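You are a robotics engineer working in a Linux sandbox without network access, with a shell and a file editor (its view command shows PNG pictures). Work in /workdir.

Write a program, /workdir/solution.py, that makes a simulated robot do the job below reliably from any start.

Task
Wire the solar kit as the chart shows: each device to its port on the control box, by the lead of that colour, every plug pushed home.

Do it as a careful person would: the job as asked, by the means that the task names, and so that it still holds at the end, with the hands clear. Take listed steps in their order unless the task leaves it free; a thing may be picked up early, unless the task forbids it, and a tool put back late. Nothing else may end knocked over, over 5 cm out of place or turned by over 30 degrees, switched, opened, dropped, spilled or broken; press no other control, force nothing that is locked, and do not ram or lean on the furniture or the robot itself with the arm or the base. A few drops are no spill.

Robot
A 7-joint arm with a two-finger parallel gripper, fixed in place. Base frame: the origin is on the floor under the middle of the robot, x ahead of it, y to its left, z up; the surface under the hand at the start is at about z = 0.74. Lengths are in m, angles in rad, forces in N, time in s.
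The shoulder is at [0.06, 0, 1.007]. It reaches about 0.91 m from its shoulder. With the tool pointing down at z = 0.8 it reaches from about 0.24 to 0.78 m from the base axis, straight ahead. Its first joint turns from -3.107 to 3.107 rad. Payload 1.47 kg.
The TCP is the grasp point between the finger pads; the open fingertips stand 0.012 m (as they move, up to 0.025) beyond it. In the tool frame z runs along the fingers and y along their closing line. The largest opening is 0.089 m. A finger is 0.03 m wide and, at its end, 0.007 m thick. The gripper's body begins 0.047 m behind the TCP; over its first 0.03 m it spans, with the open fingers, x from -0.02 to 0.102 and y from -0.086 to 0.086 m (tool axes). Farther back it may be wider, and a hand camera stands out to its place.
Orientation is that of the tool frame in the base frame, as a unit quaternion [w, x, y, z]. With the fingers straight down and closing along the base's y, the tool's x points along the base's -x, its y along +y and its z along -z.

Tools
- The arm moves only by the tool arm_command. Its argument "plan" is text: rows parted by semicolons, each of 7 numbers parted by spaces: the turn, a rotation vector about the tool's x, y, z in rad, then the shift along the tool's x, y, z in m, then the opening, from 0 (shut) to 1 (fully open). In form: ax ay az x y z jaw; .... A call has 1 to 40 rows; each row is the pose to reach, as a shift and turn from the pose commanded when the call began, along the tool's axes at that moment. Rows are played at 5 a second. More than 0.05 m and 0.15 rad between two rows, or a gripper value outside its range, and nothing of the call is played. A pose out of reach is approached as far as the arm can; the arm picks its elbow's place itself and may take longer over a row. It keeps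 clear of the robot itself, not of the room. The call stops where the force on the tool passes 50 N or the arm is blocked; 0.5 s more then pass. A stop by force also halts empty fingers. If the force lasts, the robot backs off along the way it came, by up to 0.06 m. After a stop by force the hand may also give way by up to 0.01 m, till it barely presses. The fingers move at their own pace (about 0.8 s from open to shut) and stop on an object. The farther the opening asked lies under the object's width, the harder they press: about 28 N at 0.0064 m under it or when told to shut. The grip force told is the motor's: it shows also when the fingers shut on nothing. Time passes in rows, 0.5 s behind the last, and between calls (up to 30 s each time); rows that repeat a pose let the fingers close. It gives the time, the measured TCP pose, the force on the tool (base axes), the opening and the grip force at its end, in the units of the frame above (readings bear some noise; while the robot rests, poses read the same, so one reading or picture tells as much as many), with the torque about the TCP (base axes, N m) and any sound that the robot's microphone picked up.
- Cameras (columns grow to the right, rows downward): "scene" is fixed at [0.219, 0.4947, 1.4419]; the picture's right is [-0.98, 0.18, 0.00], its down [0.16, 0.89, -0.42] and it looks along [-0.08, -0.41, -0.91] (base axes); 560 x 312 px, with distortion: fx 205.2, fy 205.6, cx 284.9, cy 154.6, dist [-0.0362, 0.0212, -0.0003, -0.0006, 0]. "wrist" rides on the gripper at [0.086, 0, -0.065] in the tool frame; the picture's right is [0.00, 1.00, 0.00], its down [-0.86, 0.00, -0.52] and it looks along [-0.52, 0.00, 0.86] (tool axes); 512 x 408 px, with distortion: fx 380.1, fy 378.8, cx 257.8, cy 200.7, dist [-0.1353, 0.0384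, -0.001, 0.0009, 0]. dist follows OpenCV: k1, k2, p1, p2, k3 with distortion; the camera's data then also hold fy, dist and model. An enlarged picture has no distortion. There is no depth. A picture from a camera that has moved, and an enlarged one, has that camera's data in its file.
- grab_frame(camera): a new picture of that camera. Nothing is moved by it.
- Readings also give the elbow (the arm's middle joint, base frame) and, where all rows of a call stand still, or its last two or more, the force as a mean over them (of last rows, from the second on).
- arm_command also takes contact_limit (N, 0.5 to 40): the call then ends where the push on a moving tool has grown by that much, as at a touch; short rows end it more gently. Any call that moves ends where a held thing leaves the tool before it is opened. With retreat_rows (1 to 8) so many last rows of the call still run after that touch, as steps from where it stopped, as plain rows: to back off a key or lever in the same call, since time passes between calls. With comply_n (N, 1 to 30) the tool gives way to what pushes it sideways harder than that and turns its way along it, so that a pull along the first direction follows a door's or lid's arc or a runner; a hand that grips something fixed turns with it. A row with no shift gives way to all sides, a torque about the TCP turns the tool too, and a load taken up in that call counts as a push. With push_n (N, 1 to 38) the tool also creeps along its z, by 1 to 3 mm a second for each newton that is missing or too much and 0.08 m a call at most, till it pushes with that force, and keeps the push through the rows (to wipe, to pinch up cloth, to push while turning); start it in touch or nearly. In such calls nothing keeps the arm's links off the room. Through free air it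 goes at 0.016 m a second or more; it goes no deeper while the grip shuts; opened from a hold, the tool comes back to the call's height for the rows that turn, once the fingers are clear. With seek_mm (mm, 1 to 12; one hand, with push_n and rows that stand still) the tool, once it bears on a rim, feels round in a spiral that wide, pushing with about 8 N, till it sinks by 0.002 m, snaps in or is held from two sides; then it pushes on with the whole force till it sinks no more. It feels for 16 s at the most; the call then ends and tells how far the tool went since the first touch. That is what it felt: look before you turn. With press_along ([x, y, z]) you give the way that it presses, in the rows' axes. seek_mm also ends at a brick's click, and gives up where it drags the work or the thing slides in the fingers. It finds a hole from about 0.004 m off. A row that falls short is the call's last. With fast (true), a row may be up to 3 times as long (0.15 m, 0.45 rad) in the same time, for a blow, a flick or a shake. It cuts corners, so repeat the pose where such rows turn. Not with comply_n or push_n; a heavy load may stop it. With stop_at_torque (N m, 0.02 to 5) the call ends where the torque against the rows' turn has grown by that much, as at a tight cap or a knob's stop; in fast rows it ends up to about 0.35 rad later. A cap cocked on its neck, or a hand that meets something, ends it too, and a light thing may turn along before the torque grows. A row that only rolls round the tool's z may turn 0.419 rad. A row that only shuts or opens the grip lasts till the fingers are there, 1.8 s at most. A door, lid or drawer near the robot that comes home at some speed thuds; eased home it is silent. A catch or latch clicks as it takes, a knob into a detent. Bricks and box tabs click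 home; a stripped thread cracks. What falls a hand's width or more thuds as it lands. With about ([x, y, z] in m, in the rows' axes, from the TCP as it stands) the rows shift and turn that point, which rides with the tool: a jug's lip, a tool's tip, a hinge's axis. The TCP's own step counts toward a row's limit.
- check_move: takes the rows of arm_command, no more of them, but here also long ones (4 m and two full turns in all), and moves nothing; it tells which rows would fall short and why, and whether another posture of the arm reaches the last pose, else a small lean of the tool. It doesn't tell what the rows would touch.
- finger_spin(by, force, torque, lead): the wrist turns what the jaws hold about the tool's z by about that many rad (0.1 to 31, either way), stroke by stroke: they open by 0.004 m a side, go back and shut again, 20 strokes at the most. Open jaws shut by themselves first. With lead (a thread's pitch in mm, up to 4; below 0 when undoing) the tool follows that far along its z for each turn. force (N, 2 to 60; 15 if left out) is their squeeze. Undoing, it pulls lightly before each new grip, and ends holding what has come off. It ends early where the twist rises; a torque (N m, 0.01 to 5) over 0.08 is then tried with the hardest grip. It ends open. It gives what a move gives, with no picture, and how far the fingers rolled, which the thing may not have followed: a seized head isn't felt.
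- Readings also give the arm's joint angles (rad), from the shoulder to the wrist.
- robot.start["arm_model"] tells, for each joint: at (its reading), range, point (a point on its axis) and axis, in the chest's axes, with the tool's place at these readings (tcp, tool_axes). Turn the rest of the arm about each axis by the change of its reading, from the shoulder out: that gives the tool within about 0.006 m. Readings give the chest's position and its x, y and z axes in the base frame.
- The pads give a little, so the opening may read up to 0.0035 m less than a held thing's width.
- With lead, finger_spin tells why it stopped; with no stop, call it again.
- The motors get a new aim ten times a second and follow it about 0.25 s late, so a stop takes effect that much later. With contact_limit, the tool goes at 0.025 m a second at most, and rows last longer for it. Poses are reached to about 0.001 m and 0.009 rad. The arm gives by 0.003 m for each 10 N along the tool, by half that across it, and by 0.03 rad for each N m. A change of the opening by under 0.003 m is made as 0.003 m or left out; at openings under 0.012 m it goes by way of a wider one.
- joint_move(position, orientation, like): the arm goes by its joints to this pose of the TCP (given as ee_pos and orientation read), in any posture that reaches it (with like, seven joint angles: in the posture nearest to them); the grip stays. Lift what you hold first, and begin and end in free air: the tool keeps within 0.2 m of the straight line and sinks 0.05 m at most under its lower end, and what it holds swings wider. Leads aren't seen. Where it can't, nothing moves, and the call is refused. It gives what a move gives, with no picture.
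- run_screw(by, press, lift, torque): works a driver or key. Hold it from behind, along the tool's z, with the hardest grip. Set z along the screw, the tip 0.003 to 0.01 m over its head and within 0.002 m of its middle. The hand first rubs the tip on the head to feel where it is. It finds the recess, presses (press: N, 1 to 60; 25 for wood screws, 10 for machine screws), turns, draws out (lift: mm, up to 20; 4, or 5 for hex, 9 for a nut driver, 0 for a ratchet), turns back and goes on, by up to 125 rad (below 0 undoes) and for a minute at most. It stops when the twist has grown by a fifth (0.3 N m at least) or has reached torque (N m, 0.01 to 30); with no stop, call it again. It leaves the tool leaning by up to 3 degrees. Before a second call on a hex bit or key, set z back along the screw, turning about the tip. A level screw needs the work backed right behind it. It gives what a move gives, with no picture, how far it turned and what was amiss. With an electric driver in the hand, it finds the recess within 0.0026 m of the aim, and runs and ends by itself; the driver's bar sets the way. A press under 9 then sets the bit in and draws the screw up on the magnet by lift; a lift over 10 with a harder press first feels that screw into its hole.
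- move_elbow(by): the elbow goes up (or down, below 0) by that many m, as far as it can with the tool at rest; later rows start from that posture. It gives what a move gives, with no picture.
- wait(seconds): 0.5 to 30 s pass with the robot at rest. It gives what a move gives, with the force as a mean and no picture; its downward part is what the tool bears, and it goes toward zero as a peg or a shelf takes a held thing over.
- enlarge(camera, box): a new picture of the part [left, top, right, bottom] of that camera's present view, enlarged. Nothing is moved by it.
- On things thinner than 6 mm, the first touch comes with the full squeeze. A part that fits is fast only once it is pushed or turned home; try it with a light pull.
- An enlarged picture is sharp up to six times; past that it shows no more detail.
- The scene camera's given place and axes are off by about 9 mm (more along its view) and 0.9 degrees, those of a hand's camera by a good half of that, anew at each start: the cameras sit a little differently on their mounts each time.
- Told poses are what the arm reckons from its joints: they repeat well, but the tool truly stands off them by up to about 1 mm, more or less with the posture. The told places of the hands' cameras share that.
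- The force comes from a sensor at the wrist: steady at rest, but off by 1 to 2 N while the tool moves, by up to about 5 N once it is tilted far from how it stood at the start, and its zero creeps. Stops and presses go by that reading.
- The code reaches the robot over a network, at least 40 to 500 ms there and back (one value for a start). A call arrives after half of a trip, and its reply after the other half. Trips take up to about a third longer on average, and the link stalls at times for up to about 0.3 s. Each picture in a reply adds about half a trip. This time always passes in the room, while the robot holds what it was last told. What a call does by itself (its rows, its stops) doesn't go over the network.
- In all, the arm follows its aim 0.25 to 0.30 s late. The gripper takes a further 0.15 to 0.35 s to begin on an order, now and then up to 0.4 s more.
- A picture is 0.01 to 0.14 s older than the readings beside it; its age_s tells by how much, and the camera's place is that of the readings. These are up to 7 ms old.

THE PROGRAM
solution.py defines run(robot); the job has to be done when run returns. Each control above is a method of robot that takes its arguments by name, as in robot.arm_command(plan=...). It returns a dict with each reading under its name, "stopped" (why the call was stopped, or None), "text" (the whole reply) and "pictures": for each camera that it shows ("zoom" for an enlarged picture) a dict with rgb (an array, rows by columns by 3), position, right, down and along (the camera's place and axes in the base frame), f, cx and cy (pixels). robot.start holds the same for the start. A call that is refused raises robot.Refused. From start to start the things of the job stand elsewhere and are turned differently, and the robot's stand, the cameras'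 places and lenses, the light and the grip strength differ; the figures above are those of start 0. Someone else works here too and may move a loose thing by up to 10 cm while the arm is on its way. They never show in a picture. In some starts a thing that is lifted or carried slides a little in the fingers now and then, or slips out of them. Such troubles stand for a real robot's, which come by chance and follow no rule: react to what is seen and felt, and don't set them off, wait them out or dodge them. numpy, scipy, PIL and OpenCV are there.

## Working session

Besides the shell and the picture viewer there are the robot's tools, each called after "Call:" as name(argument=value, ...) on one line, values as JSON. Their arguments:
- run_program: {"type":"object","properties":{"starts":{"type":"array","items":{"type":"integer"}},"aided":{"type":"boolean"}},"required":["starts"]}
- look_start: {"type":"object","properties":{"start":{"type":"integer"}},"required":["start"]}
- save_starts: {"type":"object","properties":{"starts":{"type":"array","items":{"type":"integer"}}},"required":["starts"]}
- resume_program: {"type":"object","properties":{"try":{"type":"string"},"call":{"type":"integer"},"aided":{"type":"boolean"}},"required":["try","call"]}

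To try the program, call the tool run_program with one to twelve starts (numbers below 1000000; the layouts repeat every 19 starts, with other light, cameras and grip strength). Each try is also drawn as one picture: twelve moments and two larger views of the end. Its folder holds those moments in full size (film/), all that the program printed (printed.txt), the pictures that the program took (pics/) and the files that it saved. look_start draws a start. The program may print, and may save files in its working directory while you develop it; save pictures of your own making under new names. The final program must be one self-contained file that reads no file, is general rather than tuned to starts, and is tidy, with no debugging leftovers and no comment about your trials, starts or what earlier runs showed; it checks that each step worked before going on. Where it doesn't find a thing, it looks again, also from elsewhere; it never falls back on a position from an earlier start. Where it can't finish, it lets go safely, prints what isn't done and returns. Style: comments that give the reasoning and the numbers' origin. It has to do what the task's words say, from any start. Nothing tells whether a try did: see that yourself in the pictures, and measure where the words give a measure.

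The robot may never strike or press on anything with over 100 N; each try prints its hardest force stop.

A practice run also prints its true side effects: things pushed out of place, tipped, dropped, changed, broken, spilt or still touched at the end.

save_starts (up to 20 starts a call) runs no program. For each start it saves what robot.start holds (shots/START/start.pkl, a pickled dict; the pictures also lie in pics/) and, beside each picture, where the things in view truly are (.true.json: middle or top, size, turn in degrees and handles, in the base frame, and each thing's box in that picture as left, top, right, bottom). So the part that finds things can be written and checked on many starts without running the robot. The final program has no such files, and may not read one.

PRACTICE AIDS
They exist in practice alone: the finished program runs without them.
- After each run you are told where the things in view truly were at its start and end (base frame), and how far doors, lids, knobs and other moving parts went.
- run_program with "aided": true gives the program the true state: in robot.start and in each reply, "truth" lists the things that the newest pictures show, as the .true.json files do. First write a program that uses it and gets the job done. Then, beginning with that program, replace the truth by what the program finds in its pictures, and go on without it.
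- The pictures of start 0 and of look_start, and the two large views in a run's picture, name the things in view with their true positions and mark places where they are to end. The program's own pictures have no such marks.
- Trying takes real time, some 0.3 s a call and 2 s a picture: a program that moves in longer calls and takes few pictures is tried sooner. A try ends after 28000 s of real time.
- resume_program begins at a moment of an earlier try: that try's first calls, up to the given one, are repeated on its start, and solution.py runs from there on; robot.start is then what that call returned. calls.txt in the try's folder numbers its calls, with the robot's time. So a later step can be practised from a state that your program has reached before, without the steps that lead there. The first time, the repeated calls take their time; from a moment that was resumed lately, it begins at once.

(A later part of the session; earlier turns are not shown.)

Call:
run_program(starts=[76,43,44,45,46,55])

```text
start 76: the program ran to its end; ended at 1038 s after 471 calls; force stops 0; side effects: none; picture: runs/044_start76/film.png
truly, at the start (base frame, m): yellow lead middle [0.465, 0.361, 0.742]; yellow plug middle [0.433, 0.226, 0.747], turned 176.0 degrees; yellow plug middle [0.477, 0.222, 0.747], turned 176.0 degrees; red lead middle [0.416, -0.225, 0.743]; blue lead middle [0.269, 0.205, 0.742]; blue plug middle [0.293, 0.068, 0.746], turned -161.0 degrees; blue plug middle [0.335, 0.083, 0.746], turned -161.0 degrees; green lead middle [0.491, 0.258, 0.743]; green plug middle [0.411, 0.145, 0.746], turned -168.0 degrees; green plug middle [0.455, 0.155, 0.746], turned -168.0 degrees; white lead middle [0.373, -0.1, 0.743]; white plug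 middle [0.385, 0.038, 0.745], turned -14.0 degrees; white plug middle [0.429, 0.027, 0.745], turned -14.0 degrees; control box middle [0.613, 0.119, 0.793], turned -99.0 degrees
truly, at the end (base frame, m): yellow lead middle [0.495, 0.334, 0.76]; yellow plug middle [0.557, 0.205, 0.776], turned 80.0 degrees; yellow plug middle [0.54, 0.42, 0.776], turned -89.0 degrees; red lead middle [0.497, 0.286, 0.768]; red plug middle [0.54, 0.3, 0.776], turned -90.0 degrees; red plug middle [0.55, 0.168, 0.777], turned 81.0 degrees; blue lead middle [0.417, 0.044, 0.757]; blue plug middle [0.545, 0.13, 0.776], turned -99.0 degrees; blue plug middle [0.54, -0.04, 0.776], turned 91.0 degrees; green lead middle [0.432, -0.031, 0.754]; green plug middle [0.539, 0.092, 0.776], turned -98.0 degrees; white lead middle [0.456, -0.109, 0.752]; white plug middle [0.532, 0.054, 0.776], turned -97.0 degrees

start 43: the program ran to its end; ended at 1421 s after 689 calls; force stops 0; side effects: none; picture: runs/044_start43/film.png
truly, at the start (base frame, m): yellow lead middle [0.279, 0.552, 0.743]; yellow plug middle [0.298, 0.419, 0.746], turned -153.0 degrees; yellow plug middle [0.352, 0.427, 0.746], turned -158.0 degrees; red lead middle [0.549, 0.112, 0.742]; red plug middle [0.429, 0.181, 0.746], turned 51.0 degrees; red plug middle [0.457, 0.216, 0.746], turned 51.0 degrees; blue lead middle [0.286, 0.396, 0.742]; blue plug middle [0.36, 0.292, 0.746], turned -155.0 degrees; blue plug middle [0.401, 0.311, 0.746], turned -155.0 degrees; green lead middle [0.297, 0.59, 0.744]; green plug middle [0.387, 0.478, 0.746], turned -126.0 degrees; green plug middle [0.419, 0.526, 0.746], turned -136.0 degrees; white lead middle [0.648, 0.237, 0.742]; white plug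 middle [0.526, 0.304, 0.745], turned 52.0 degrees; white plug middle [0.553, 0.34, 0.745], turned 52.0 degrees; control box middle [0.562, 0.516, 0.793], turned -52.0 degrees
truly, at the end (base frame, m): yellow lead middle [0.315, 0.548, 0.779]; yellow plug middle [0.459, 0.533, 0.777], turned -53.0 degrees; yellow plug middle [0.297, 0.679, 0.776], turned -44.0 degrees; red lead middle [0.373, 0.549, 0.755]; red plug middle [0.484, 0.503, 0.776], turned -52.0 degrees; red plug middle [0.382, 0.594, 0.777], turned 137.0 degrees; blue lead middle [0.523, 0.391, 0.764]; blue plug middle [0.506, 0.473, 0.776], turned -54.0 degrees; blue plug middle [0.622, 0.354, 0.776], turned 134.0 degrees; green lead middle [0.57, 0.325, 0.78]; green plug middle [0.531, 0.443, 0.776], turned 128.0 degrees; white lead middle [0.605, 0.232, 0.751]; white plug middle [0.554, 0.412, 0.776], turned -48.0 degrees; white plug middle [0.792, 0.184, 0.775], turned 135.0 degrees
Not done: the red lead is not pushed home in the round lamp.

start 44: the program ran to its end; ended at 1132 s after 453 calls; force stops 0; side effects: none; picture: runs/044_start44/film.png
truly, at the start (base frame, m): yellow lead middle [0.336, 0.502, 0.742]; yellow plug middle [0.365, 0.366, 0.746], turned -159.0 degrees; yellow plug middle [0.407, 0.383, 0.746], turned -159.0 degrees; red lead middle [0.505, 0.101, 0.742]; red plug middle [0.401, 0.194, 0.746], turned 39.0 degrees; red plug middle [0.436, 0.223, 0.746], turned 39.0 degrees; blue lead middle [0.105, 0.584, 0.742]; blue plug middle [0.21, 0.492, 0.746], turned -122.0 degrees; blue plug middle [0.234, 0.53, 0.746], turned -122.0 degrees; green lead middle [0.146, 0.648, 0.742]; green plug middle [0.261, 0.57, 0.746], turned -115.0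 degrees; green plug middle [0.28, 0.611, 0.747], turned -115.0 degrees; white lead middle [0.641, 0.232, 0.742]; white plug middle [0.527, 0.305, 0.745], turned 56.0 degrees; white plug middle [0.552, 0.342, 0.745], turned 56.0 degrees; control box middle [0.45, 0.567, 0.793], turned -41.0 degrees
truly, at the end (base frame, m): yellow lead middle [0.188, 0.569, 0.753]; yellow plug middle [0.346, 0.563, 0.776], turned -41.0 degrees; yellow plug middle [0.192, 0.714, 0.776], turned 137.0 degrees; red lead middle [0.256, 0.57, 0.755]; red plug middle [0.375, 0.539, 0.776], turned -41.0 degrees; red plug middle [0.276, 0.63, 0.776], turned 135.0 degrees; blue lead middle [0.454, 0.393, 0.764]; blue plug middle [0.404, 0.513, 0.776], turned -40.0 degrees; blue plug middle [0.516, 0.388, 0.775], turned 137.0 degrees; green lead middle [0.464, 0.324, 0.769]; green plug middle [0.433, 0.489, 0.776], turned -41.0 degrees; green plug middle [0.593, 0.311, 0.776], turned 134.0 degrees; white lead middle [0.5, 0.285, 0.763]; white plug middle [0.462, 0.464, 0.776], turned -39.0 degrees; white plug middle [0.686, 0.22, 0.776], turned 134.0 degrees

start 45: the program ran to its end; ended at 1025 s after 469 calls; force stops 0; side effects: none; picture: runs/044_start45/film.png
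truly, at the start (base frame, m): yellow lead middle [0.3, 0.146, 0.744]; yellow plug middle [0.355, 0.018, 0.746], turned -147.0 degrees; yellow plug middle [0.393, 0.042, 0.747], turned -147.0 degrees; red lead middle [0.347, -0.281, 0.743]; red plug middle [0.342, -0.139, 0.746], turned -6.0 degrees; red plug middle [0.367, -0.149, 0.747], turned 3.0 degrees; blue lead middle [0.243, 0.286, 0.736]; blue plug middle [0.288, 0.154, 0.746], turned -149.0 degrees; blue plug middle [0.327, 0.177, 0.746], turned -149.0 degrees; green lead middle [0.449, 0.303, 0.742]; green plug middle [0.434, 0.165, 0.746], turned -177.0 degrees; green plug middle [0.479, 0.167, 0.746], turned -177.0 degrees; white lead middle [0.409, -0.179, 0.743]; white plug middle [0.448, -0.047, 0.745], turned -21.0 degrees; white plug middle [0.489, -0.064, 0.745], turned -25.0 degrees
truly, at the end (base frame, m): yellow lead middle [0.416, 0.25, 0.753]; yellow plug middle [0.522, 0.145, 0.776], turned -70.0 degrees; yellow plug middle [0.54, 0.37, 0.776], turned 90.0 degrees; red lead middle [0.439, 0.176, 0.764]; red plug middle [0.536, 0.109, 0.776], turned 110.0 degrees; red plug middle [0.539, 0.25, 0.777], turned 89.0 degrees; blue lead middle [0.456, -0.043, 0.782]; blue plug middle [0.548, 0.073, 0.777], turned -71.0 degrees; blue plug middle [0.54, -0.091, 0.777], turned 91.0 degrees; green lead middle [0.478, -0.107, 0.771]; green plug middle [0.562, 0.038, 0.776], turned -69.0 degrees; green plug middle [0.54, -0.2, 0.776], turned 91.0 degrees; white lead middle [0.465, -0.168, 0.751]; white plug middle [0.575, 0.002, 0.776], turned -67.0 degrees; white plug middle [0.54, -0.33, 0.776], turned 90.0 degrees; control box middle [0.614, 0.098, 0.793], turned -70.0 degrees

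start 46: the program ran to its end; ended at 1077 s after 478 calls; force stops 0; side effects: none; picture: runs/044_start46/film.png
truly, at the start (base frame, m): yellow lead middle [0.204, 0.417, 0.742]; yellow plug middle [0.298, 0.314, 0.746], turned -129.0 degrees; yellow plug middle [0.326, 0.349, 0.746], turned -129.0 degrees; red lead middle [0.476, 0.062, 0.742]; red plug middle [0.364, 0.146, 0.746], turned 44.0 degrees; red plug middle [0.397, 0.177, 0.746], turned 44.0 degrees; blue lead middle [0.041, 0.461, 0.742]; blue plug middle [0.121, 0.347, 0.746], turned -135.0 degrees; blue plug middle [0.153, 0.379, 0.746], turned -135.0 degrees; green lead middle [0.21, 0.564, 0.742]; green plug middle [0.272, 0.443, 0.746], turned -152.0 degrees; green plug middle [0.311, 0.464, 0.746], turned -152.0 degrees; white lead middle [0.514, 0.2, 0.742]; white plug middle [0.392, 0.267, 0.745], turned 52.0 degrees; white plug middle [0.42, 0.303, 0.745], turned 52.0 degrees; control box middle [0.398, 0.529, 0.793], turned -37.0 degrees
truly, at the end (base frame, m): yellow lead middle [0.143, 0.513, 0.753]; yellow plug middle [0.294, 0.519, 0.776], turned -38.0 degrees; yellow plug middle [0.155, 0.678, 0.776], turned 135.0 degrees; red lead middle [0.211, 0.52, 0.757]; red plug middle [0.325, 0.496, 0.776], turned -38.0 degrees; red plug middle [0.24, 0.594, 0.777], turned 137.0 degrees; blue lead middle [0.336, 0.333, 0.758]; blue plug middle [0.356, 0.473, 0.776], turned -37.0 degrees; blue plug middle [0.48, 0.354, 0.777], turned -48.0 degrees; green lead middle [0.426, 0.315, 0.761]; green plug middle [0.386, 0.449, 0.776], turned -37.0 degrees; green plug middle [0.558, 0.275, 0.776], turned 135.0 degrees; white lead middle [0.469, 0.236, 0.75];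 white plug middle [0.417, 0.427, 0.776], turned -35.0 degrees; white plug middle [0.651, 0.184, 0.775], turned 135.0 degrees

start 55: the program ran to its end; ended at 962 s after 442 calls; force stops 0; side effects: none; picture: runs/044_start55/film.png
truly, at the start (base frame, m): yellow lead middle [0.103, 0.541, 0.742]; yellow plug middle [0.19, 0.432, 0.746], turned -132.0 degrees; yellow plug middle [0.22, 0.466, 0.746], turned -132.0 degrees; red lead middle [0.433, 0.102, 0.743]; red plug middle [0.323, 0.194, 0.746], turned 45.0 degrees; red plug middle [0.352, 0.209, 0.747], turned 44.0 degrees; blue lead middle [0.048, 0.398, 0.742]; blue plug middle [0.17, 0.33, 0.746], turned -109.0 degrees; blue plug middle [0.185, 0.373, 0.746], turned -109.0 degrees; green lead middle [0.275, 0.541, 0.742]; green plug middle [0.331, 0.421, 0.746], turned -159.0 degrees; green plug middle [0.373, 0.438, 0.746], turned -159.0 degrees; white lead middle [0.422, 0.18, 0.743]; white plug middle [0.362, 0.301, 0.745], turned 22.0 degrees; white plug middle [0.392, 0.318, 0.745], turned 16.0 degrees
truly, at the end (base frame, m): yellow lead middle [0.195, 0.476, 0.753]; yellow plug middle [0.35, 0.488, 0.776], turned -39.0 degrees; yellow plug middle [0.19, 0.643, 0.776], turned 135.0 degrees; red lead middle [0.252, 0.436, 0.763]; red plug middle [0.381, 0.465, 0.776], turned 142.0 degrees; red plug middle [0.276, 0.559, 0.775], turned 135.0 degrees; blue lead middle [0.437, 0.314, 0.762]; blue plug middle [0.41, 0.442, 0.776], turned -39.0 degrees; blue plug middle [0.516, 0.319, 0.777], turned -38.0 degrees; green lead middle [0.463, 0.27, 0.765]; green plug middle [0.44, 0.417, 0.776], turned -37.0 degrees; green plug middle [0.594, 0.241, 0.776], turned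 135.0 degrees; white lead middle [0.548, 0.24, 0.762]; white plug middle [0.471, 0.394, 0.776], turned -36.0 degrees; white plug middle [0.686, 0.149, 0.776], turned -46.0 degrees
```

```bash
cd /workdir; cp solution.py solution_044.py; rm -rf src_044; cp -r src src_044; python3 sm.py 044_start43 044_start76 044_start45 044_start46 | sed 's/| check [^|;]*//g' | cut -c1-800; grep -c hooked runs/044_*/log.txt | tr '\n' ' '; grep -E "check round|insert pressed|NOTE press" runs/044_start43/log.txt | cut -c1-70
```

```text
== 044_start43
30 IN w(-12,-13)USB: home F15; 68 IN w(-13,-30)radio: home F17; 106 IN b(-25,-2)LAMP 2: home F11; 143 IN b(-8,-26)tube: home F28; 185 IN r(-27,-15)LAMP 1: home F9; 222 IN r(-12,25)round: home F21; 261 cord g(-11,19): op2.8; 283 IN g(-16,-3)FAN: home F11; 319 body g(-11,-24):; 338 IN g(-10,-28)fan: home F15; 373 IN y(-20,11)SOLAR: home F10; 409 IN y(-11,30)panel: home F8 ; the c) pressed-stuck F36 STOP(force) NOTE hooked; END ['round lamp'] real 2140
== 044_start76
29 IN w(-13,-10)USB: home F18; 71 IN w(-28,-35)radio: home F12; 106 IN b(-26,-6)LAMP 2: home F10; 144 IN b(-23,-28)tube: home F15; 180 IN g(-14,2)FAN: home F14; 218 IN g(-22,-27)fan: home F16; 255 cord y(-13,10):; 277 IN y(-15,11)SOLAR: home F13; 316 IN y(-15,27)panel: home F11; 354 cord r(-19,-22):; 377 IN r(-23,0)LAMP 1: home F9; 415 IN r(-14,29)round: home F12 ; END [] real 1560
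== 044_start45
31 IN w(-11,-12)USB: thud 41 home F10; 70 IN w(-12,-35)radio: home F16; 108 IN g(-12,9)FAN: home F12; 145 IN y(-20,-6)SOLAR: home F13; 183 IN y(-15,28)panel: home F17; 224 IN r(-26,-21)LAMP 1: home F9; 261 IN g(-16,-36)fan: home F15; 296 body r(-14,26):; 314 drag r(-13,27):; 333 IN r(-11,17)round: home F12; 371 IN b(-27,8)LAMP 2: home F14; 409 IN b(-13,-33)tube: home F28 ; END [] real 1482
== 044_start46
29 IN w(-14,-17)USB: home F10; 66 IN w(-15,-35)radio: home F16; 103 IN g(-10,4)FAN: home F8; 140 body g(-9,-34):; 159 IN g(-16,-36)fan: home F13; 192 IN y(-17,-7)SOLAR: home F9; 230 IN y(-15,27)panel: home F14; 269 IN r(-24,-24)LAMP 1: home F11; 307 body r(-13,27):; 326 IN r(-16,28)round: home F19; 365 IN b(-27,8)LAMP 2: home F9; 402 drag b(-16,-30):; 421 IN b(-18,-21)tube: home F24 ; END [] real 1465
runs/044_start43/log.txt:1 runs/044_start44/log.txt:0 runs/044_start45/log.txt:0 runs/044_start46/log.txt:0 runs/044_start55/log.txt:0 runs/044_start76/log.txt:0 check round lamp 0.0058452916461231305
NOTE press round lamp
    insert pressed-stuck opening 0.0048 call 489
check round lamp 0.005482282151344807
NOTE press round lamp
    insert pressed-stuck opening 0.0044 call 543
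check round lamp 0.005731088137869777
NOTE press round lamp
    insert pressed-stuck opening 0.0080 call 604
check round lamp 0.004909825007301731
NOTE press round lamp
    insert pressed-stuck opening 0.0076 call 683
```

```bash
cd /workdir && ls && wc -l src/*.py && cat src/job.py
```

```text
b1.py
b2.py
base.py
build.sh
cam_part.py
cat_im.py
e1.py
e2.py
e3.py
e4.py
e5.py
e6.py
e7.py
e8.py
ed.py
ex.py
ex1.py
ex10.py
ex11.py
ex12.py
ex13.py
ex14.py
ex15.py
ex2.py
ex20.py
ex21.py
ex22.py
ex3.py
ex30.py
ex31.py
ex32.py
ex33.py
ex34.py
ex35.py
ex36.py
ex4.py
ex5.py
ex6.py
ex7.py
ex8.py
ex9.py
he0.npy
kin.py
kin_part.py
lg.sh
m0.py
maps.py
mk.py
model0.py
pic.py
pics
prof.py
runs
sheet.py
shots
sm.py
solution.py
solution_030.py
solution_039.py
solution_044.py
src
src_021
src_023
src_030
src_039
src_044
start0
strip.py
t1.py
t10.py
t11.py
t12.py
t13.py
t14.py
t15.py
t16.py
t17.py
t18.py
t2.py
t20.py
t21.py
t22.py
t3.py
t30.py
t31.py
t32.py
t33.py
t34.py
t35.py
t36.py
t37.py
t4.py
t5.py
t6.py
t7.py
t8.py
t9.py
usb.py
util.py
v
  244 src/arm.py
   37 src/dev.py
   68 src/head.py
  515 src/job.py
  260 src/kit.py
  299 src/plan.py
  224 src/see.py
  152 src/table.py
 1799 total


class Job:
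    """Wires one plug after another, and maps the table anew before each, since every move shifts the cords."""

    def __init__(self, robot):
        self.arm = Arm(robot)
        self.eye = Eye(self.arm)
        self.kit = Kit(self.eye)
        self.table = None
        # Where plugs went home, from where they were expected to, in socket axes. The sag is there from the outset.
        self.aims = [UP * PIN_SAG] * 2
        self.tried = []         # (what, where), so that what doesn't help isn't done over and over
        self.on_edge = []       # where the fingers have found a USB plug standing on its narrow side
        self.tips = 0           # how often such a plug has been pushed over

    def open_sockets(self, colour):
        return [socket for socket in self.kit.sockets if socket.colour == colour and not socket.filled]

    def map_table(self):
        """Maps the table from three places. Returns whether the box still stands where it stood."""
        kit, arm, stayed = self.kit, self.arm, True
        self.table = TableMap(kit.origin, kit.yaw, kit.is_open)
        for v in sorted((0.22, -0.03, -0.28), reverse=bool(kit.uv(arm.p)[1] > 0)):
            target = kit.point(-0.18, v)
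            # The last joint ends where the tool faces straight out; the hand stays on its present side of that.
            askew = wrap(kit.yaw - bearing(target))
            yaw = bearing(target) + (min(askew, 0.2) if arm.q[6] < 0 else max(askew, -0.2))
            if self.eye.go(target, tool(yaw, -0.25), 0.44, 0.12) or self.eye.go(target, tool(yaw), 0.4, 0.3):
                arm.grip(FULL_OPENING)
                picture = self.eye.look()
                hidden = self.eye.fingers(picture)
                self.table.paste(picture, hidden)
                stayed &= kit.box_stayed(picture, hidden)
        return stayed

    def close_up(self, middle, yaw):
        """An enlarged picture of a plug that is thought to be there."""
        return self.eye.zoom(middle + block((-0.034, 0.028), (-0.02, 0.02), (-0.012, 0.012)) @ turn(UP * yaw).T)

    def last_look(self, plug):
        """The firm hold as a close picture gives it, since the lead may have been moved meanwhile. None if it is gone."""
        colour, picture = plug.colour, self.close_up(plug.middle, plug.yaw)

        def lying(x):
            return plug.middle + (x[0], x[1], 0), plug.yaw + x[2], x[3]

        def pose(x):
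            middle, tilt = tipped(lying(x)[0], *lying(x))
            return middle, tilt @ turn(UP * lying(x)[1])

        # A raised tail shortens the outline. So does the shade on a USB plug's rear, by as much as 0.35 rad would.
        x, mismatch = fit_plug(picture, colour, self.table.wood, pose, (0, 0, 0, 0.3), (0.006, 0.006, 0.2, 0.12))
        log('    pitch %.2f' % x[3])
        if x[3] < (0.42 if colour == USB_LEAD else 0.12):
            x, mismatch = fit_plug(picture, colour, self.table.wood, lambda x: pose((*x, 0)), (0, 0, 0), (0.006, 0.006, 0.2))
            x = (*x, 0)
        log('    fit', np.array(x), 'mismatch %.2f' % mismatch, 'call', _CALLS[0])
        # The outline tends to overstate the pitch, by up to about 0.15 rad.
        return firm_hold(colour, *lying(x)[:2], max(x[3] - 0.07, 0)) if mismatch < 0.55 else None

    # Taking, carrying and laying down.

    def lower(self, hold):
        """Puts the fingertips down. Returns how far above the table they were stopped."""
        self.arm.move([hold.raised(0.03), hold.raised(hold.tips + 0.016)], jaw=hold.jaw)
        self.arm.move([hold.raised(hold.tips or -0.003)], step=0.003, contact_limit=3)
        height = self.arm.p[2] - hold.p[2]
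        log('    lowered %.4f' % height, np.round(self.arm.force, 1))
        if self.arm.reply['stopped']:
            self.arm.shift(UP * 0.0004)
        return height

    def holds(self, width):
        """Whether the fingers have stopped on something of that width; the pads give by a millimetre or two."""
        return abs(self.arm.opening - width) < 0.0025 and self.arm.opening > 0.002

    def let_go(self, jaw):
        self.arm.grip(jaw)
        self.arm.shift(UP * 0.07)

    def take(self, hold):
        """Shuts the fingers only if they got all the way down, and keeps only what has the right width."""
        if self.lower(hold) < hold.tips + 0.0025 + 0.002 * (hold.tips > 0):
            self.arm.grip(0)
            log('    opening %.4f' % self.arm.opening)
            if self.holds(hold.width):
                return True
            if hold.width == plug_width(USB_LEAD) and self.holds(plug_height(USB_LEAD)):
                self.on_edge.append(hold.p + hold.R[:, 2] * TIP)
        self.let_go(hold.jaw)
        return False

    def tip_over(self, hold):
        """Lays a USB plug flat that stands on its narrow side: one finger pushes its upper edge over, rising with it.

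        The cord's twist may put it back, so the next time it goes the other way.
        """
        arm, jaw = self.arm, 0.045
        self.tips += 1
        arm.grip(hold.jaw)
        for side in (-1) ** self.tips * np.array([1, -1]):
            way = [(hold.p + UP * up + hold.R[:, 1] * side * by, hold.R) for by, up in ((0, 0.005), (0.016, 0.005), (0.036, 0.015))]
            if arm.clearance(way, jaw) > 0.002:
                if arm.reach(*hold.raised(0.08), way) and self.lower(hold) < 0.008:
                    arm.move(way[:1], jaw=jaw)
                    arm.move(way[:1] + way, step=0.005, contact_limit=5)
                arm.shift(UP * 0.09)
                return

    def carry(self, way):
        """Gently, so that a cord that is caught stops the hand before it pulls a plug out, which takes 5 N or more."""
        arm, rows = self.arm, between(self.arm.p, self.arm.R, way, 0.035)
        for _ in range(4):
            zero = arm.force
            if arm.play(rows, contact_limit=5):
                return True
            # A plug that only jerked past another cord leaves no force behind.
            if arm.opening < 0.002 or np.linalg.norm(arm.force - zero) > 3.5:
                break
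            nearest = np.argmin([np.linalg.norm(p - arm.p) + 0.1 * np.linalg.norm(turn_of(R.T @ arm.R)) for p, R in rows])
            rows = between(arm.p, arm.R, rows[min(nearest + 1, len(rows) - 1):], 0.036, 0.135)
        return False

    def bring(self, way, rest):
        """Carries the lead along the way. After a hoist it hangs free: the rest needs no feeling, and if a joint
        runs out up there, the arm may take another posture."""
        arm = self.arm
        if not self.carry(way[1:]) and (arm.reply['stopped'] or not rest):
            return False
        if not rest:
            return True
        if not arm.move(rest[:3]) and (arm.reply['stopped'] or not arm.reach(*rest[2], rest[3:])):
            return False
        arm.robot.wait(seconds=1.5)         # till it has stopped swinging
        return arm.move(rest[3:])

    def lay_down(self, hold, p, R):
        """Lays what the hand still holds on the table at p; if the cord holds it back, where it gets to."""
        arm, p = self.arm, at_level(p, hold.p[2] + hold.tips)
        if self.holds(hold.width):
            over, low = (at_level(p, np.clip(arm.p[2], p[2] + 0.03, TABLE + 0.3)), R), (p + UP * 0.012, R)
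            if not self.carry([over, low]) and not arm.reply['stopped'] and arm.reach(*over, [low]):
                self.carry([low])
            arm.move([(at_level(arm.p, p[2] + 0.001), arm.R)], step=0.004, contact_limit=3)
        self.let_go(hold.jaw + 0.004)

    def get_clear(self):
        """Rises by feel, since another cord may hang on a finger; one that is plugged in is taut 25 cm up.

        If that stops the hand, it goes down again, and opens and turns to shed the cord, or, near the kit, steps aside.
        """
        arm, low, R = self.arm, self.arm.p, self.arm.R
        if low[2] > TABLE + 0.25:
            return
        for jaw, swing in ((0.06, 0.9), (0.06, -0.9), (0.012, 0), (FULL_OPENING, 1.6), (FULL_OPENING, -1.6), (0.03, 0)):
            if arm.move([(low + UP * 0.1, arm.R), (aloft(low), arm.R)], contact_limit=4) or not arm.reply['stopped']:
                return
            log('NOTE hooked')
            shed = [(low, arm.R), (low, turn(UP * swing) @ R)]
            if arm.clearance(shed, jaw) > 0.004:
                arm.move(shed, jaw, contact_limit=5)
            else:
                arm.move([(low, arm.R), (low - heading(self.kit.yaw) * 0.05 + left_of(self.kit.yaw) * swing * 0.04, arm.R)],
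                         contact_limit=5)

    def lay_elsewhere(self, hold, way, rest=()):
        """Moves a plug or its cord to a better place, or back where it was if something holds it."""
        self.arm.grip(hold.jaw)
        if self.arm.reach(*hold.raised(0.08), [*way, *rest]) and self.take(hold):
            arrived = self.bring(way if rest else way[:-1], rest)
            self.lay_down(hold, *((rest or way)[-1] if arrived else way[0]))

    def rake(self, hold, pull):
        """Draws a cord away from the kit with shut fingers, where the hand has no room to grip."""
        arm = self.arm
        arm.grip(0)
        if arm.reach(hold.p + UP * 0.08 + pull / 2, hold.R, [hold.raised(0), (hold.p + pull, hold.R)]):
            if self.lower(hold) < 0.006:
                arm.shift(pull, step=0.01, contact_limit=10)
                arm.shift(UP * 0.004 - unit(pull) * 0.006)
            arm.shift(UP * 0.08 + pull / 3)

    # Plugging in.

    def plug_in(self, plug, socket, way, rest=()):
        """Takes a plug to its socket and pushes it home. If any step fails, the plug ends up lying on the table."""
        arm, hold = self.arm, firm_hold(plug.colour, plug.middle, plug.yaw)
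        arm.grip(hold.jaw)
        if not arm.reach(*hold.raised(0.08), [*way, *rest, home_pose(socket)]):
            return
        hold = self.last_look(plug)
        if not hold or self.kit.gap(hand_points(*hold.raised(hold.tips), hold.jaw)) < 0.001 or not self.take(hold):
            return
        # The plug sits that much lower in the fingers as they stood higher than they should.
        low = np.clip(arm.p[2] - hold.p[2] - hold.seat, -min(hold.seat, 0.005), 0.002)
        if not self.bring(way, rest):
            return self.lay_down(hold, hold.p, hold.R)
        result = self.try_socket(socket, (rest[2] if rest else way[0])[0], low)
        if result == 'too stiff':
            # The devices stand firm against any push, so this plug goes there, and the other to the box.
            self.back_off(socket)
            device = self.open_sockets(plug.colour)[-1]
            if arm.reach(*waiting_pose(device), [home_pose(device)]):
                socket, result = device, self.try_socket(device, socket.place, low)
        if result in ('home', 'half in'):
            socket.filled, socket.home = True, result == 'home'
            arm.grip(hold.jaw)
            return self.leave(socket) if socket.home else self.press_home(socket)
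        self.put_aside(socket)

    def try_socket(self, socket, came_from, low):
        """Tries the place where the socket is seen, and then places around it. Returns what `insert` does."""
        self.sight_socket(socket, came_from)
        probe(self, 'brought', socket.colour)
        result = 'missed'
        for step in SEARCH:
            if result == 'missed' and self.holds(plug_width(socket.colour)):
                result = self.insert(socket, np.mean(self.aims, 0) + np.r_[0, step] * SEARCH_STEP, low)
        return result

    def back_off(self, socket):
        arm, inward = self.arm, heading(socket.yaw)
        self.carry([(arm.p - inward * 0.01, arm.R), (arm.p - inward * 0.03 + UP * 0.04, arm.R)])

    def put_aside(self, socket):
        """Lays the plug in the hand down before a socket that did not take it."""
        self.back_off(socket)
        hold = firm_hold(socket.colour, socket.place - heading(socket.yaw) * 0.1, socket.yaw)
        self.lay_down(hold, hold.p, hold.R)
        if socket in self.kit.ports:
            self.kit.find_box(bearing(self.kit.box))

    def sight_socket(self, socket, came_from):
        """Looks past the fingers at the socket, first from the side that the cord trails to.

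        If cords hide it from both sides, the place found before stands, and the push will tell.
        """
        (home, R), left = home_pose(socket), left_of(socket.yaw)
        first = 1 if (came_from - home) @ left > 0 else -1
        for side in (first, -first):
            p = home - heading(socket.yaw) * 0.035 + left * side * 0.035 + UP * 0.06
            if self.arm.clearance([(self.arm.p, self.arm.R), (p, R)], self.arm.opening) > 0.002 and self.carry([(p, R)]):
                spot = self.kit.measure(socket, (0.014, 0.01), 0.6)
                if spot:
                    return self.kit.correct(socket, spot.place())
        log('DOUBT', socket.name)

    def push(self, socket, start, R, most, travel=None):
        """Pushes along a line from start, step by step: 'home' at the snap, 'missed', or 'stuck' in the hole.

        With `travel`, the pin is known to be in the hole, and to be home within that distance.
        The arm gives by about 0.5 mm for each newton and sags by a third of that, so each step aims anew at the line.
        At first the line follows the push of the hole's chamfer; under load it is kept, or the plug would fold in
        the fingers. A pin that jams is rocked about its tip. At a port the pin also bears down: each newton of that
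        lets the box stand 0.8 N more before it slides.
        """
        arm, snaps, axes, inward = self.arm, self.arm.snaps, turn(UP * socket.yaw), heading(socket.yaw)
        tip, tilts = axes @ (0.032, 0, -0.022), itertools.cycle(WIGGLES)    # the pin's tip from the TCP
        port, touch, before, deepest, tilt, stalls = socket in self.kit.ports, None, -1.0, -1.0, np.eye(3), 0
        arm.play([(start, R)] * 2)
        zero = arm.force
        for _ in range(45):
            force = arm.force - zero
            push, gone = -force @ inward, (arm.p + arm.R @ R.T @ tip - tip - start) @ inward
            log('      ', np.round((arm.p + arm.R @ R.T @ tip - tip - start) @ axes * 1e3, 1), np.round(force @ axes, 1), np.round(turn_of(tilt) @ axes, 2)[1:])
            if touch is None and push > 2:
                touch, start = gone, start + UP * 0.0004
            inside = bool(travel) or touch is not None and gone - touch > 0.0015
            limit, loaded = most if inside else PROBING, inside and push > PROBING
            across = force + push * inward - UP * np.clip(push - 10, 0, 12) * (port and inside)
            stalls = stalls + 1 if push > limit - 2.5 and (not inside or gone < deepest + 0.0005) else 0
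            deepest = deepest if stalls else gone
            # If the hand gets well past the pin's length, the box is sliding, or the plug in the fingers.
            if (arm.snaps > snaps or arm.opening < 0.002 or stalls > (5 if inside else 3) or np.linalg.norm(across) > 15
                    or gone > (travel or (PIN + 0.01 if touch is None else touch + PIN + 0.004))):
                break
            if touch is not None and (port or not loaded):
                start = start + np.clip(across * 0.00015, -0.0005, 0.0005)
            if push > 7 and gone - before < 0.0006:
                tilt = turn(axes @ next(tilts))
            before, step = gone, np.clip((limit - push) * 0.0004, -0.001, 0.0018)
            aim = start + inward * (gone + step) + UP * step / 3 * (loaded and not port)
            arm.play([(aim + tip - tilt @ tip, tilt @ R)] * 2)
        # The push is taken off, so that the hand doesn't jump when it lets go.
        arm.shift(inward * min((arm.force - zero) @ inward, 0) * 0.0004)
        return 'home' if arm.snaps > snaps else 'stuck' if inside and arm.opening > 0.002 else 'missed'

    def draw_out(self, socket, start, R):
        """Draws the pin back to `start`. False if it doesn't come."""
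        arm, inward = self.arm, heading(socket.yaw)
        zero = arm.force
        for _ in range(10):
            gone, pull = (arm.p - start) @ inward, (arm.force - zero) @ inward
            if gone < 0.002 and pull < 6:
                return True
            if pull > BOX_HOLDS:
                break
            arm.play([(start + inward * (gone - 0.003), R)] * 2)
        arm.shift(inward * (arm.force - zero) @ inward * 0.0004)
        return False

    def insert(self, socket, aim, low):
        """One try at a socket: 'home' or 'half in', or, with the pin drawn back again, 'missed' or 'too stiff'."""
        arm, (home, R), inward, axes = self.arm, home_pose(socket), heading(socket.yaw), turn(UP * socket.yaw)
        home, choice = home + UP * low, socket in self.kit.ports and len(self.open_sockets(socket.colour)) == 2
        start = home + axes @ aim - inward * (PIN + 0.006)
        if np.linalg.norm(arm.p - start) > 0.02:
            # From above, between the plugs beside it.
            before = start - inward * 0.003
            if not arm.move([(before + UP * 0.03, R), (before, R)], contact_limit=6):
                return 'missed'
        arm.move([(start, R)])
        result = self.push(socket, start, R, BOX_HOLDS if choice else HARDEST_PUSH)
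        log('    insert', result, 'end', np.round((arm.p - home) @ axes * 1e3, 1), 'aim', aim, 'call', _CALLS[0])
        probe(self, 'pushed', socket.colour)
        if result == 'home':
            self.aims.append(np.clip((arm.p - home) @ axes, -0.003, 0.003) * (0, 1, 1))
            return 'home'
        if result == 'stuck' and not choice or not self.draw_out(socket, start, R):
            return 'half in'
        return 'missed' if result == 'missed' else 'too stiff'

    def press_home(self, socket):
        """Takes the plug by its strain relief and pushes on its shoulders, where the fingers can't slip."""
        arm, (home, R), inward = self.arm, home_pose(socket), heading(socket.yaw)
        # In the firm hold the fingers' front corners are 24 mm ahead of the shoulders and 2 mm over the axis.
        # They go behind the shoulders and just under the axis: a push any lower would jam the pin.
        start = home + turn(UP * socket.yaw) @ np.mean(self.aims, 0) - inward * (0.024 + PIN) - UP * 0.0045
        arm.grip(plug_width(socket.colour) + 0.008)
        probe(self, 'loose', socket.colour)
        if ((np.linalg.norm(arm.p - home) < 0.02 or arm.reach(start + UP * 0.07, R, [(start, R), (home, R)]))
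                and arm.move([(start + UP * 0.002, R)], step=0.012, contact_limit=8) and arm.play([(start, R)] * 2)):
            log('    at', (arm.p - start) * 1e3, arm.force)
            arm.grip(0)
            log('    at', (arm.p - start) * 1e3, arm.force)
            probe(self, 'gripped', socket.colour)
            result = self.push(socket, start, R, HARDEST_PUSH, PIN + 0.008)
            log('    insert pressed-' + result, 'opening %.4f' % arm.opening, 'call', _CALLS[0])
            socket.home = result == 'home'
            arm.grip(plug_width(socket.colour) + 0.008)
        self.leave(socket)

    def leave(self, socket):
        arm, inward = self.arm, heading(socket.yaw)
        arm.move([(arm.p + UP * 0.02 - inward * 0.006, arm.R), (arm.p + UP * 0.06 - inward * 0.025, arm.R)])

    def stands_out(self, socket):
        """How far the plug in this socket is from home, as the present view shows it; None if none shows."""
        inward, axes = heading(socket.yaw), turn(UP * socket.yaw)
        middle = socket.place - inward * HALF_BODY
        x, mismatch = fit_plug(self.close_up(middle, socket.yaw), socket.colour, self.table.wood,
                               lambda x: (middle + axes @ (-x[0], x[1], 0), axes), (0, 0), (0.005, 0.003), rear_only=True)
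        return x[0] if mismatch < 0.6 else None

    def inspect(self):
        """Looks at every plug that is in, and presses those that may not be home. True if nothing was amiss."""
        kit, outs = self.kit, {}
        self.arm.grip(0.03)
        for socket in sorted((socket for socket in kit.sockets if socket.filled), key=lambda socket: kit.uv(socket.place)[1]):
            if self.eye.go(socket.place, tool(socket.yaw, 0.2), 0.2) or self.eye.go(socket.place, tool(socket.yaw, 0.3), 0.26):
                out = self.stands_out(socket)
                log('check', socket.name, out)
                if out is not None:
                    outs[socket] = out
                elif kit.measure(socket, (0.008, 0.006), 0.7):
                    socket.filled = socket.home = False
        # The box creeps by a few millimetres as it is pushed, so its plugs are measured against each other.
        row = np.median([out for socket, out in outs.items() if socket in kit.ports and socket.home] or [0])
        for socket, out in outs.items():
            socket.home &= bool(out - row * (socket in kit.ports) < 0.004)
        amiss = [socket for socket in kit.sockets if not socket.home]
        for socket in amiss:
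            if socket.filled:
                log('NOTE press', socket.name)
                self.press_home(socket)
                self.get_clear()
        return not amiss

    # Choosing what to do next.

    def options(self, plan, plug):
        """What can be done with this plug: (cost, what, how often at one place, planning, action).

        A lead's first plug goes to the box. One of the two may be stiffer than the box can stand without sliding;
        if that shows, the other is still free to take its place, and the devices stand firm against either.
        """
        sockets = self.open_sockets(plug.colour)
        near, far = range(6, min(len(plug.cord) - 4, 13), 2), range(14, len(plug.cord) - 4, 3)

        def straight():
            way = plan.way_to(plug, sockets[0])
            return way and (plug, sockets[0], way)

        def hoisted():
            way = plan.hoist_to(plug, *sockets)
            return way and (plug, sockets[0], *way)

        def move(holds):
            return plan.move_plug(plug, holds, sockets) if len(sockets) == 1 else plan.lay_out(plug, holds)

        def cord(points):
            return plan.cord_holds(plug.colour, plug.cord, points, plug)

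        if plug.on_edge and len(sockets) == 1:
            yield 0.05, 'tip over', 2, lambda: next(([hold] for hold in plan.body_holds(plug)), None), self.tip_over
        if plug.score > 0:
            if plan.lies_free(plug) and not plug.on_edge:
                yield 0.0, 'plug in', 2, straight if len(sockets) == 1 else hoisted, self.plug_in
                if len(sockets) == 2 and not self.table.covers(plug):
                    yield 0.13, 'plug in', 2, straight, self.plug_in
            if not plan.crossed(plug):
                yield 0.14, 'move by body', 1, lambda: move(plan.body_holds(plug)), self.lay_elsewhere
            yield 0.15, 'move by cord', 1, lambda: move(cord(near)), self.lay_elsewhere
            if not plan.fits(firm_hold(plug.colour, plug.middle, plug.yaw)):
                yield 0.16, 'rake', 2, lambda: plan.rake(plug), self.rake
            yield 0.5 + 0.5 * plan.crossed(plug), 'move by body', 1, lambda: move(plan.body_holds(plug)), self.lay_elsewhere
        yield 0.9, 'drag', 2, lambda: plan.drag_cord(plug.colour, plug.cord, cord(far)), self.lay_elsewhere

    def loose_plugs(self, colour):
        """The lead's free plugs. Where none shows, the ends of its cord stand for them."""
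        kit, sockets = self.kit, [socket for socket in self.kit.sockets if socket.colour == colour]
        if any(socket.place is None for socket in sockets):
            return []

        def loose(plug):
            return not any(socket.filled and np.linalg.norm(plug.middle - socket.place) < 0.07
                           and (plug.score == 0 or abs(wrap(plug.yaw - socket.yaw)) < 0.6) for socket in sockets)

        plugs = [plug for plug in self.table.plugs(colour) if loose(plug) and kit.gap(plug.middle + UP * 0.025) > 0.003]
        return plugs[:len(self.open_sockets(colour))] or list(filter(loose, self.table.cord_ends(colour)))

    def in_the_way(self, colour, plugs):
        """The loose leads that lie across this one, and would be hoisted with it, or that lean on its device."""
        others = {other for plug in plugs for other in self.table.covers(plug)}.union(
            *(self.table.before(socket) for socket in self.open_sockets(colour) if plugs))
        return {other for other in others - {colour} if self.open_sockets(other)}

    def step(self):
        """Does one thing towards the job. False if there was nothing that could be done."""
        plan, options = Planner(self.kit, self.table), []
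        leads = {colour: self.loose_plugs(colour) if self.open_sockets(colour) else [] for colour in TINTS}
        for plug in leads[USB_LEAD]:
            plug.on_edge = any(np.linalg.norm(plug.middle - place) < 0.02 for place in self.on_edge)
        # A lead that is begun is finished. Then comes the USB lead, whose plugs have to stay flat, with what lies on
        # it; then those near the kit, which later loops would cover. Each goes by its outer plug, which has more room.
        urgent = {USB_LEAD} | self.in_the_way(USB_LEAD, leads[USB_LEAD])
        for colour, plugs in leads.items():
            log('  ', colour, len(self.open_sockets(colour)), [(*np.round(self.kit.uv(p.middle), 3).tolist(), round(float(wrap(p.yaw - self.kit.yaw)), 1), round(float(p.score), 2)) for p in plugs], self.in_the_way(colour, plugs) or '') if self.open_sockets(colour) else None
            distances = [-self.kit.uv(plug.middle)[0] for plug in plugs]
            for plug, distance in zip(plugs, distances):
                rank = -0.5 if len(self.open_sockets(colour)) == 1 else min(distances) - 0.45 * (colour in urgent)
                rank += 0.3 * bool(self.in_the_way(colour, plugs)) + 0.03 * (distance < max(distances))
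                options += [(rank + cost, plug, *rest) for cost, *rest in self.options(plan, plug)]
        dump_map(self, sum(leads.values(), []))
        for _, plug, what, most, planning, action in sorted(options, key=lambda option: option[0]):
            deed = what, plug.colour, plug.on_edge
            often = sum(done == deed and np.linalg.norm(place - plug.middle) < 0.015 for done, place in self.tried)
            found = often < most and planning()
            if found:
                log('>>', what, plug.colour, np.array(self.kit.uv(plug.middle)), found[1].name if what == 'plug in' else '', 't', self.arm.reply['t'], 'call', _CALLS[0], 'real %.0f' % (time.time() - _T0))
                self.tried.append((deed, plug.middle))
                if plug.on_edge:
                    self.on_edge = []       # whatever is done now may lay it flat
                action(*found)
                self.get_clear()
                return True
        return False

    def finish(self):
        """Lays down whatever is still in the hand, takes the hand clear, and says what isn't done."""
        arm, kit = self.arm, self.kit
        if arm.jaw == 0 and arm.opening > 0.002:
            jaw = arm.opening + 0.008
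            hold = Hold(standing(kit.point(-0.16, np.clip(kit.uv(arm.p)[1], -0.3, 0.3)), arm.R, jaw), arm.R, jaw, arm.opening)
            self.lay_down(hold, hold.p, hold.R)
        arm.move([(arm.p + UP * 0.05, arm.R), (aloft(arm.p), arm.R)])
        for socket in kit.sockets:
            if not socket.home:
                print('Not done: the %s lead is not %s the %s.' % (
                    socket.colour, 'pushed home in' if socket.filled else 'in', socket.name))

    def work(self):
        """Ten rounds are the least; the rest is for plugs that have to be freed first, and for mishaps."""
        kit, setbacks = self.kit, 0
        if not kit.survey():
            return
        for _ in range(36):
            if setbacks == 3:
                break
            if all(socket.filled for socket in kit.sockets):
                if self.inspect():
                    return
                setbacks += 1
            elif not self.map_table():
                log('BOX MOVED')
                setbacks += not (kit.find_box(bearing(kit.box)) and self.map_table())
            elif not self.step():
                # Nothing could be done. New pictures may show more, and what failed once may work the next time.
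                setbacks, self.tried = setbacks + 1, []
                log('NOTE idle')
                kit.find_missing()
        self.inspect()


def run(robot):
    robot = counted(robot)
    job = Job(robot)
    try:
        job.work()
    except robot.Refused as refusal:
        print('Stopped, since the robot refused a move:', refusal)
    job.finish()
    log('END', [socket.name for socket in job.kit.sockets if not socket.home], 'real %.0f' % (time.time() - _T0))
    log('TIMES', {k: (v[0], round(v[1])) for k, v in _TIMES.items()})
```

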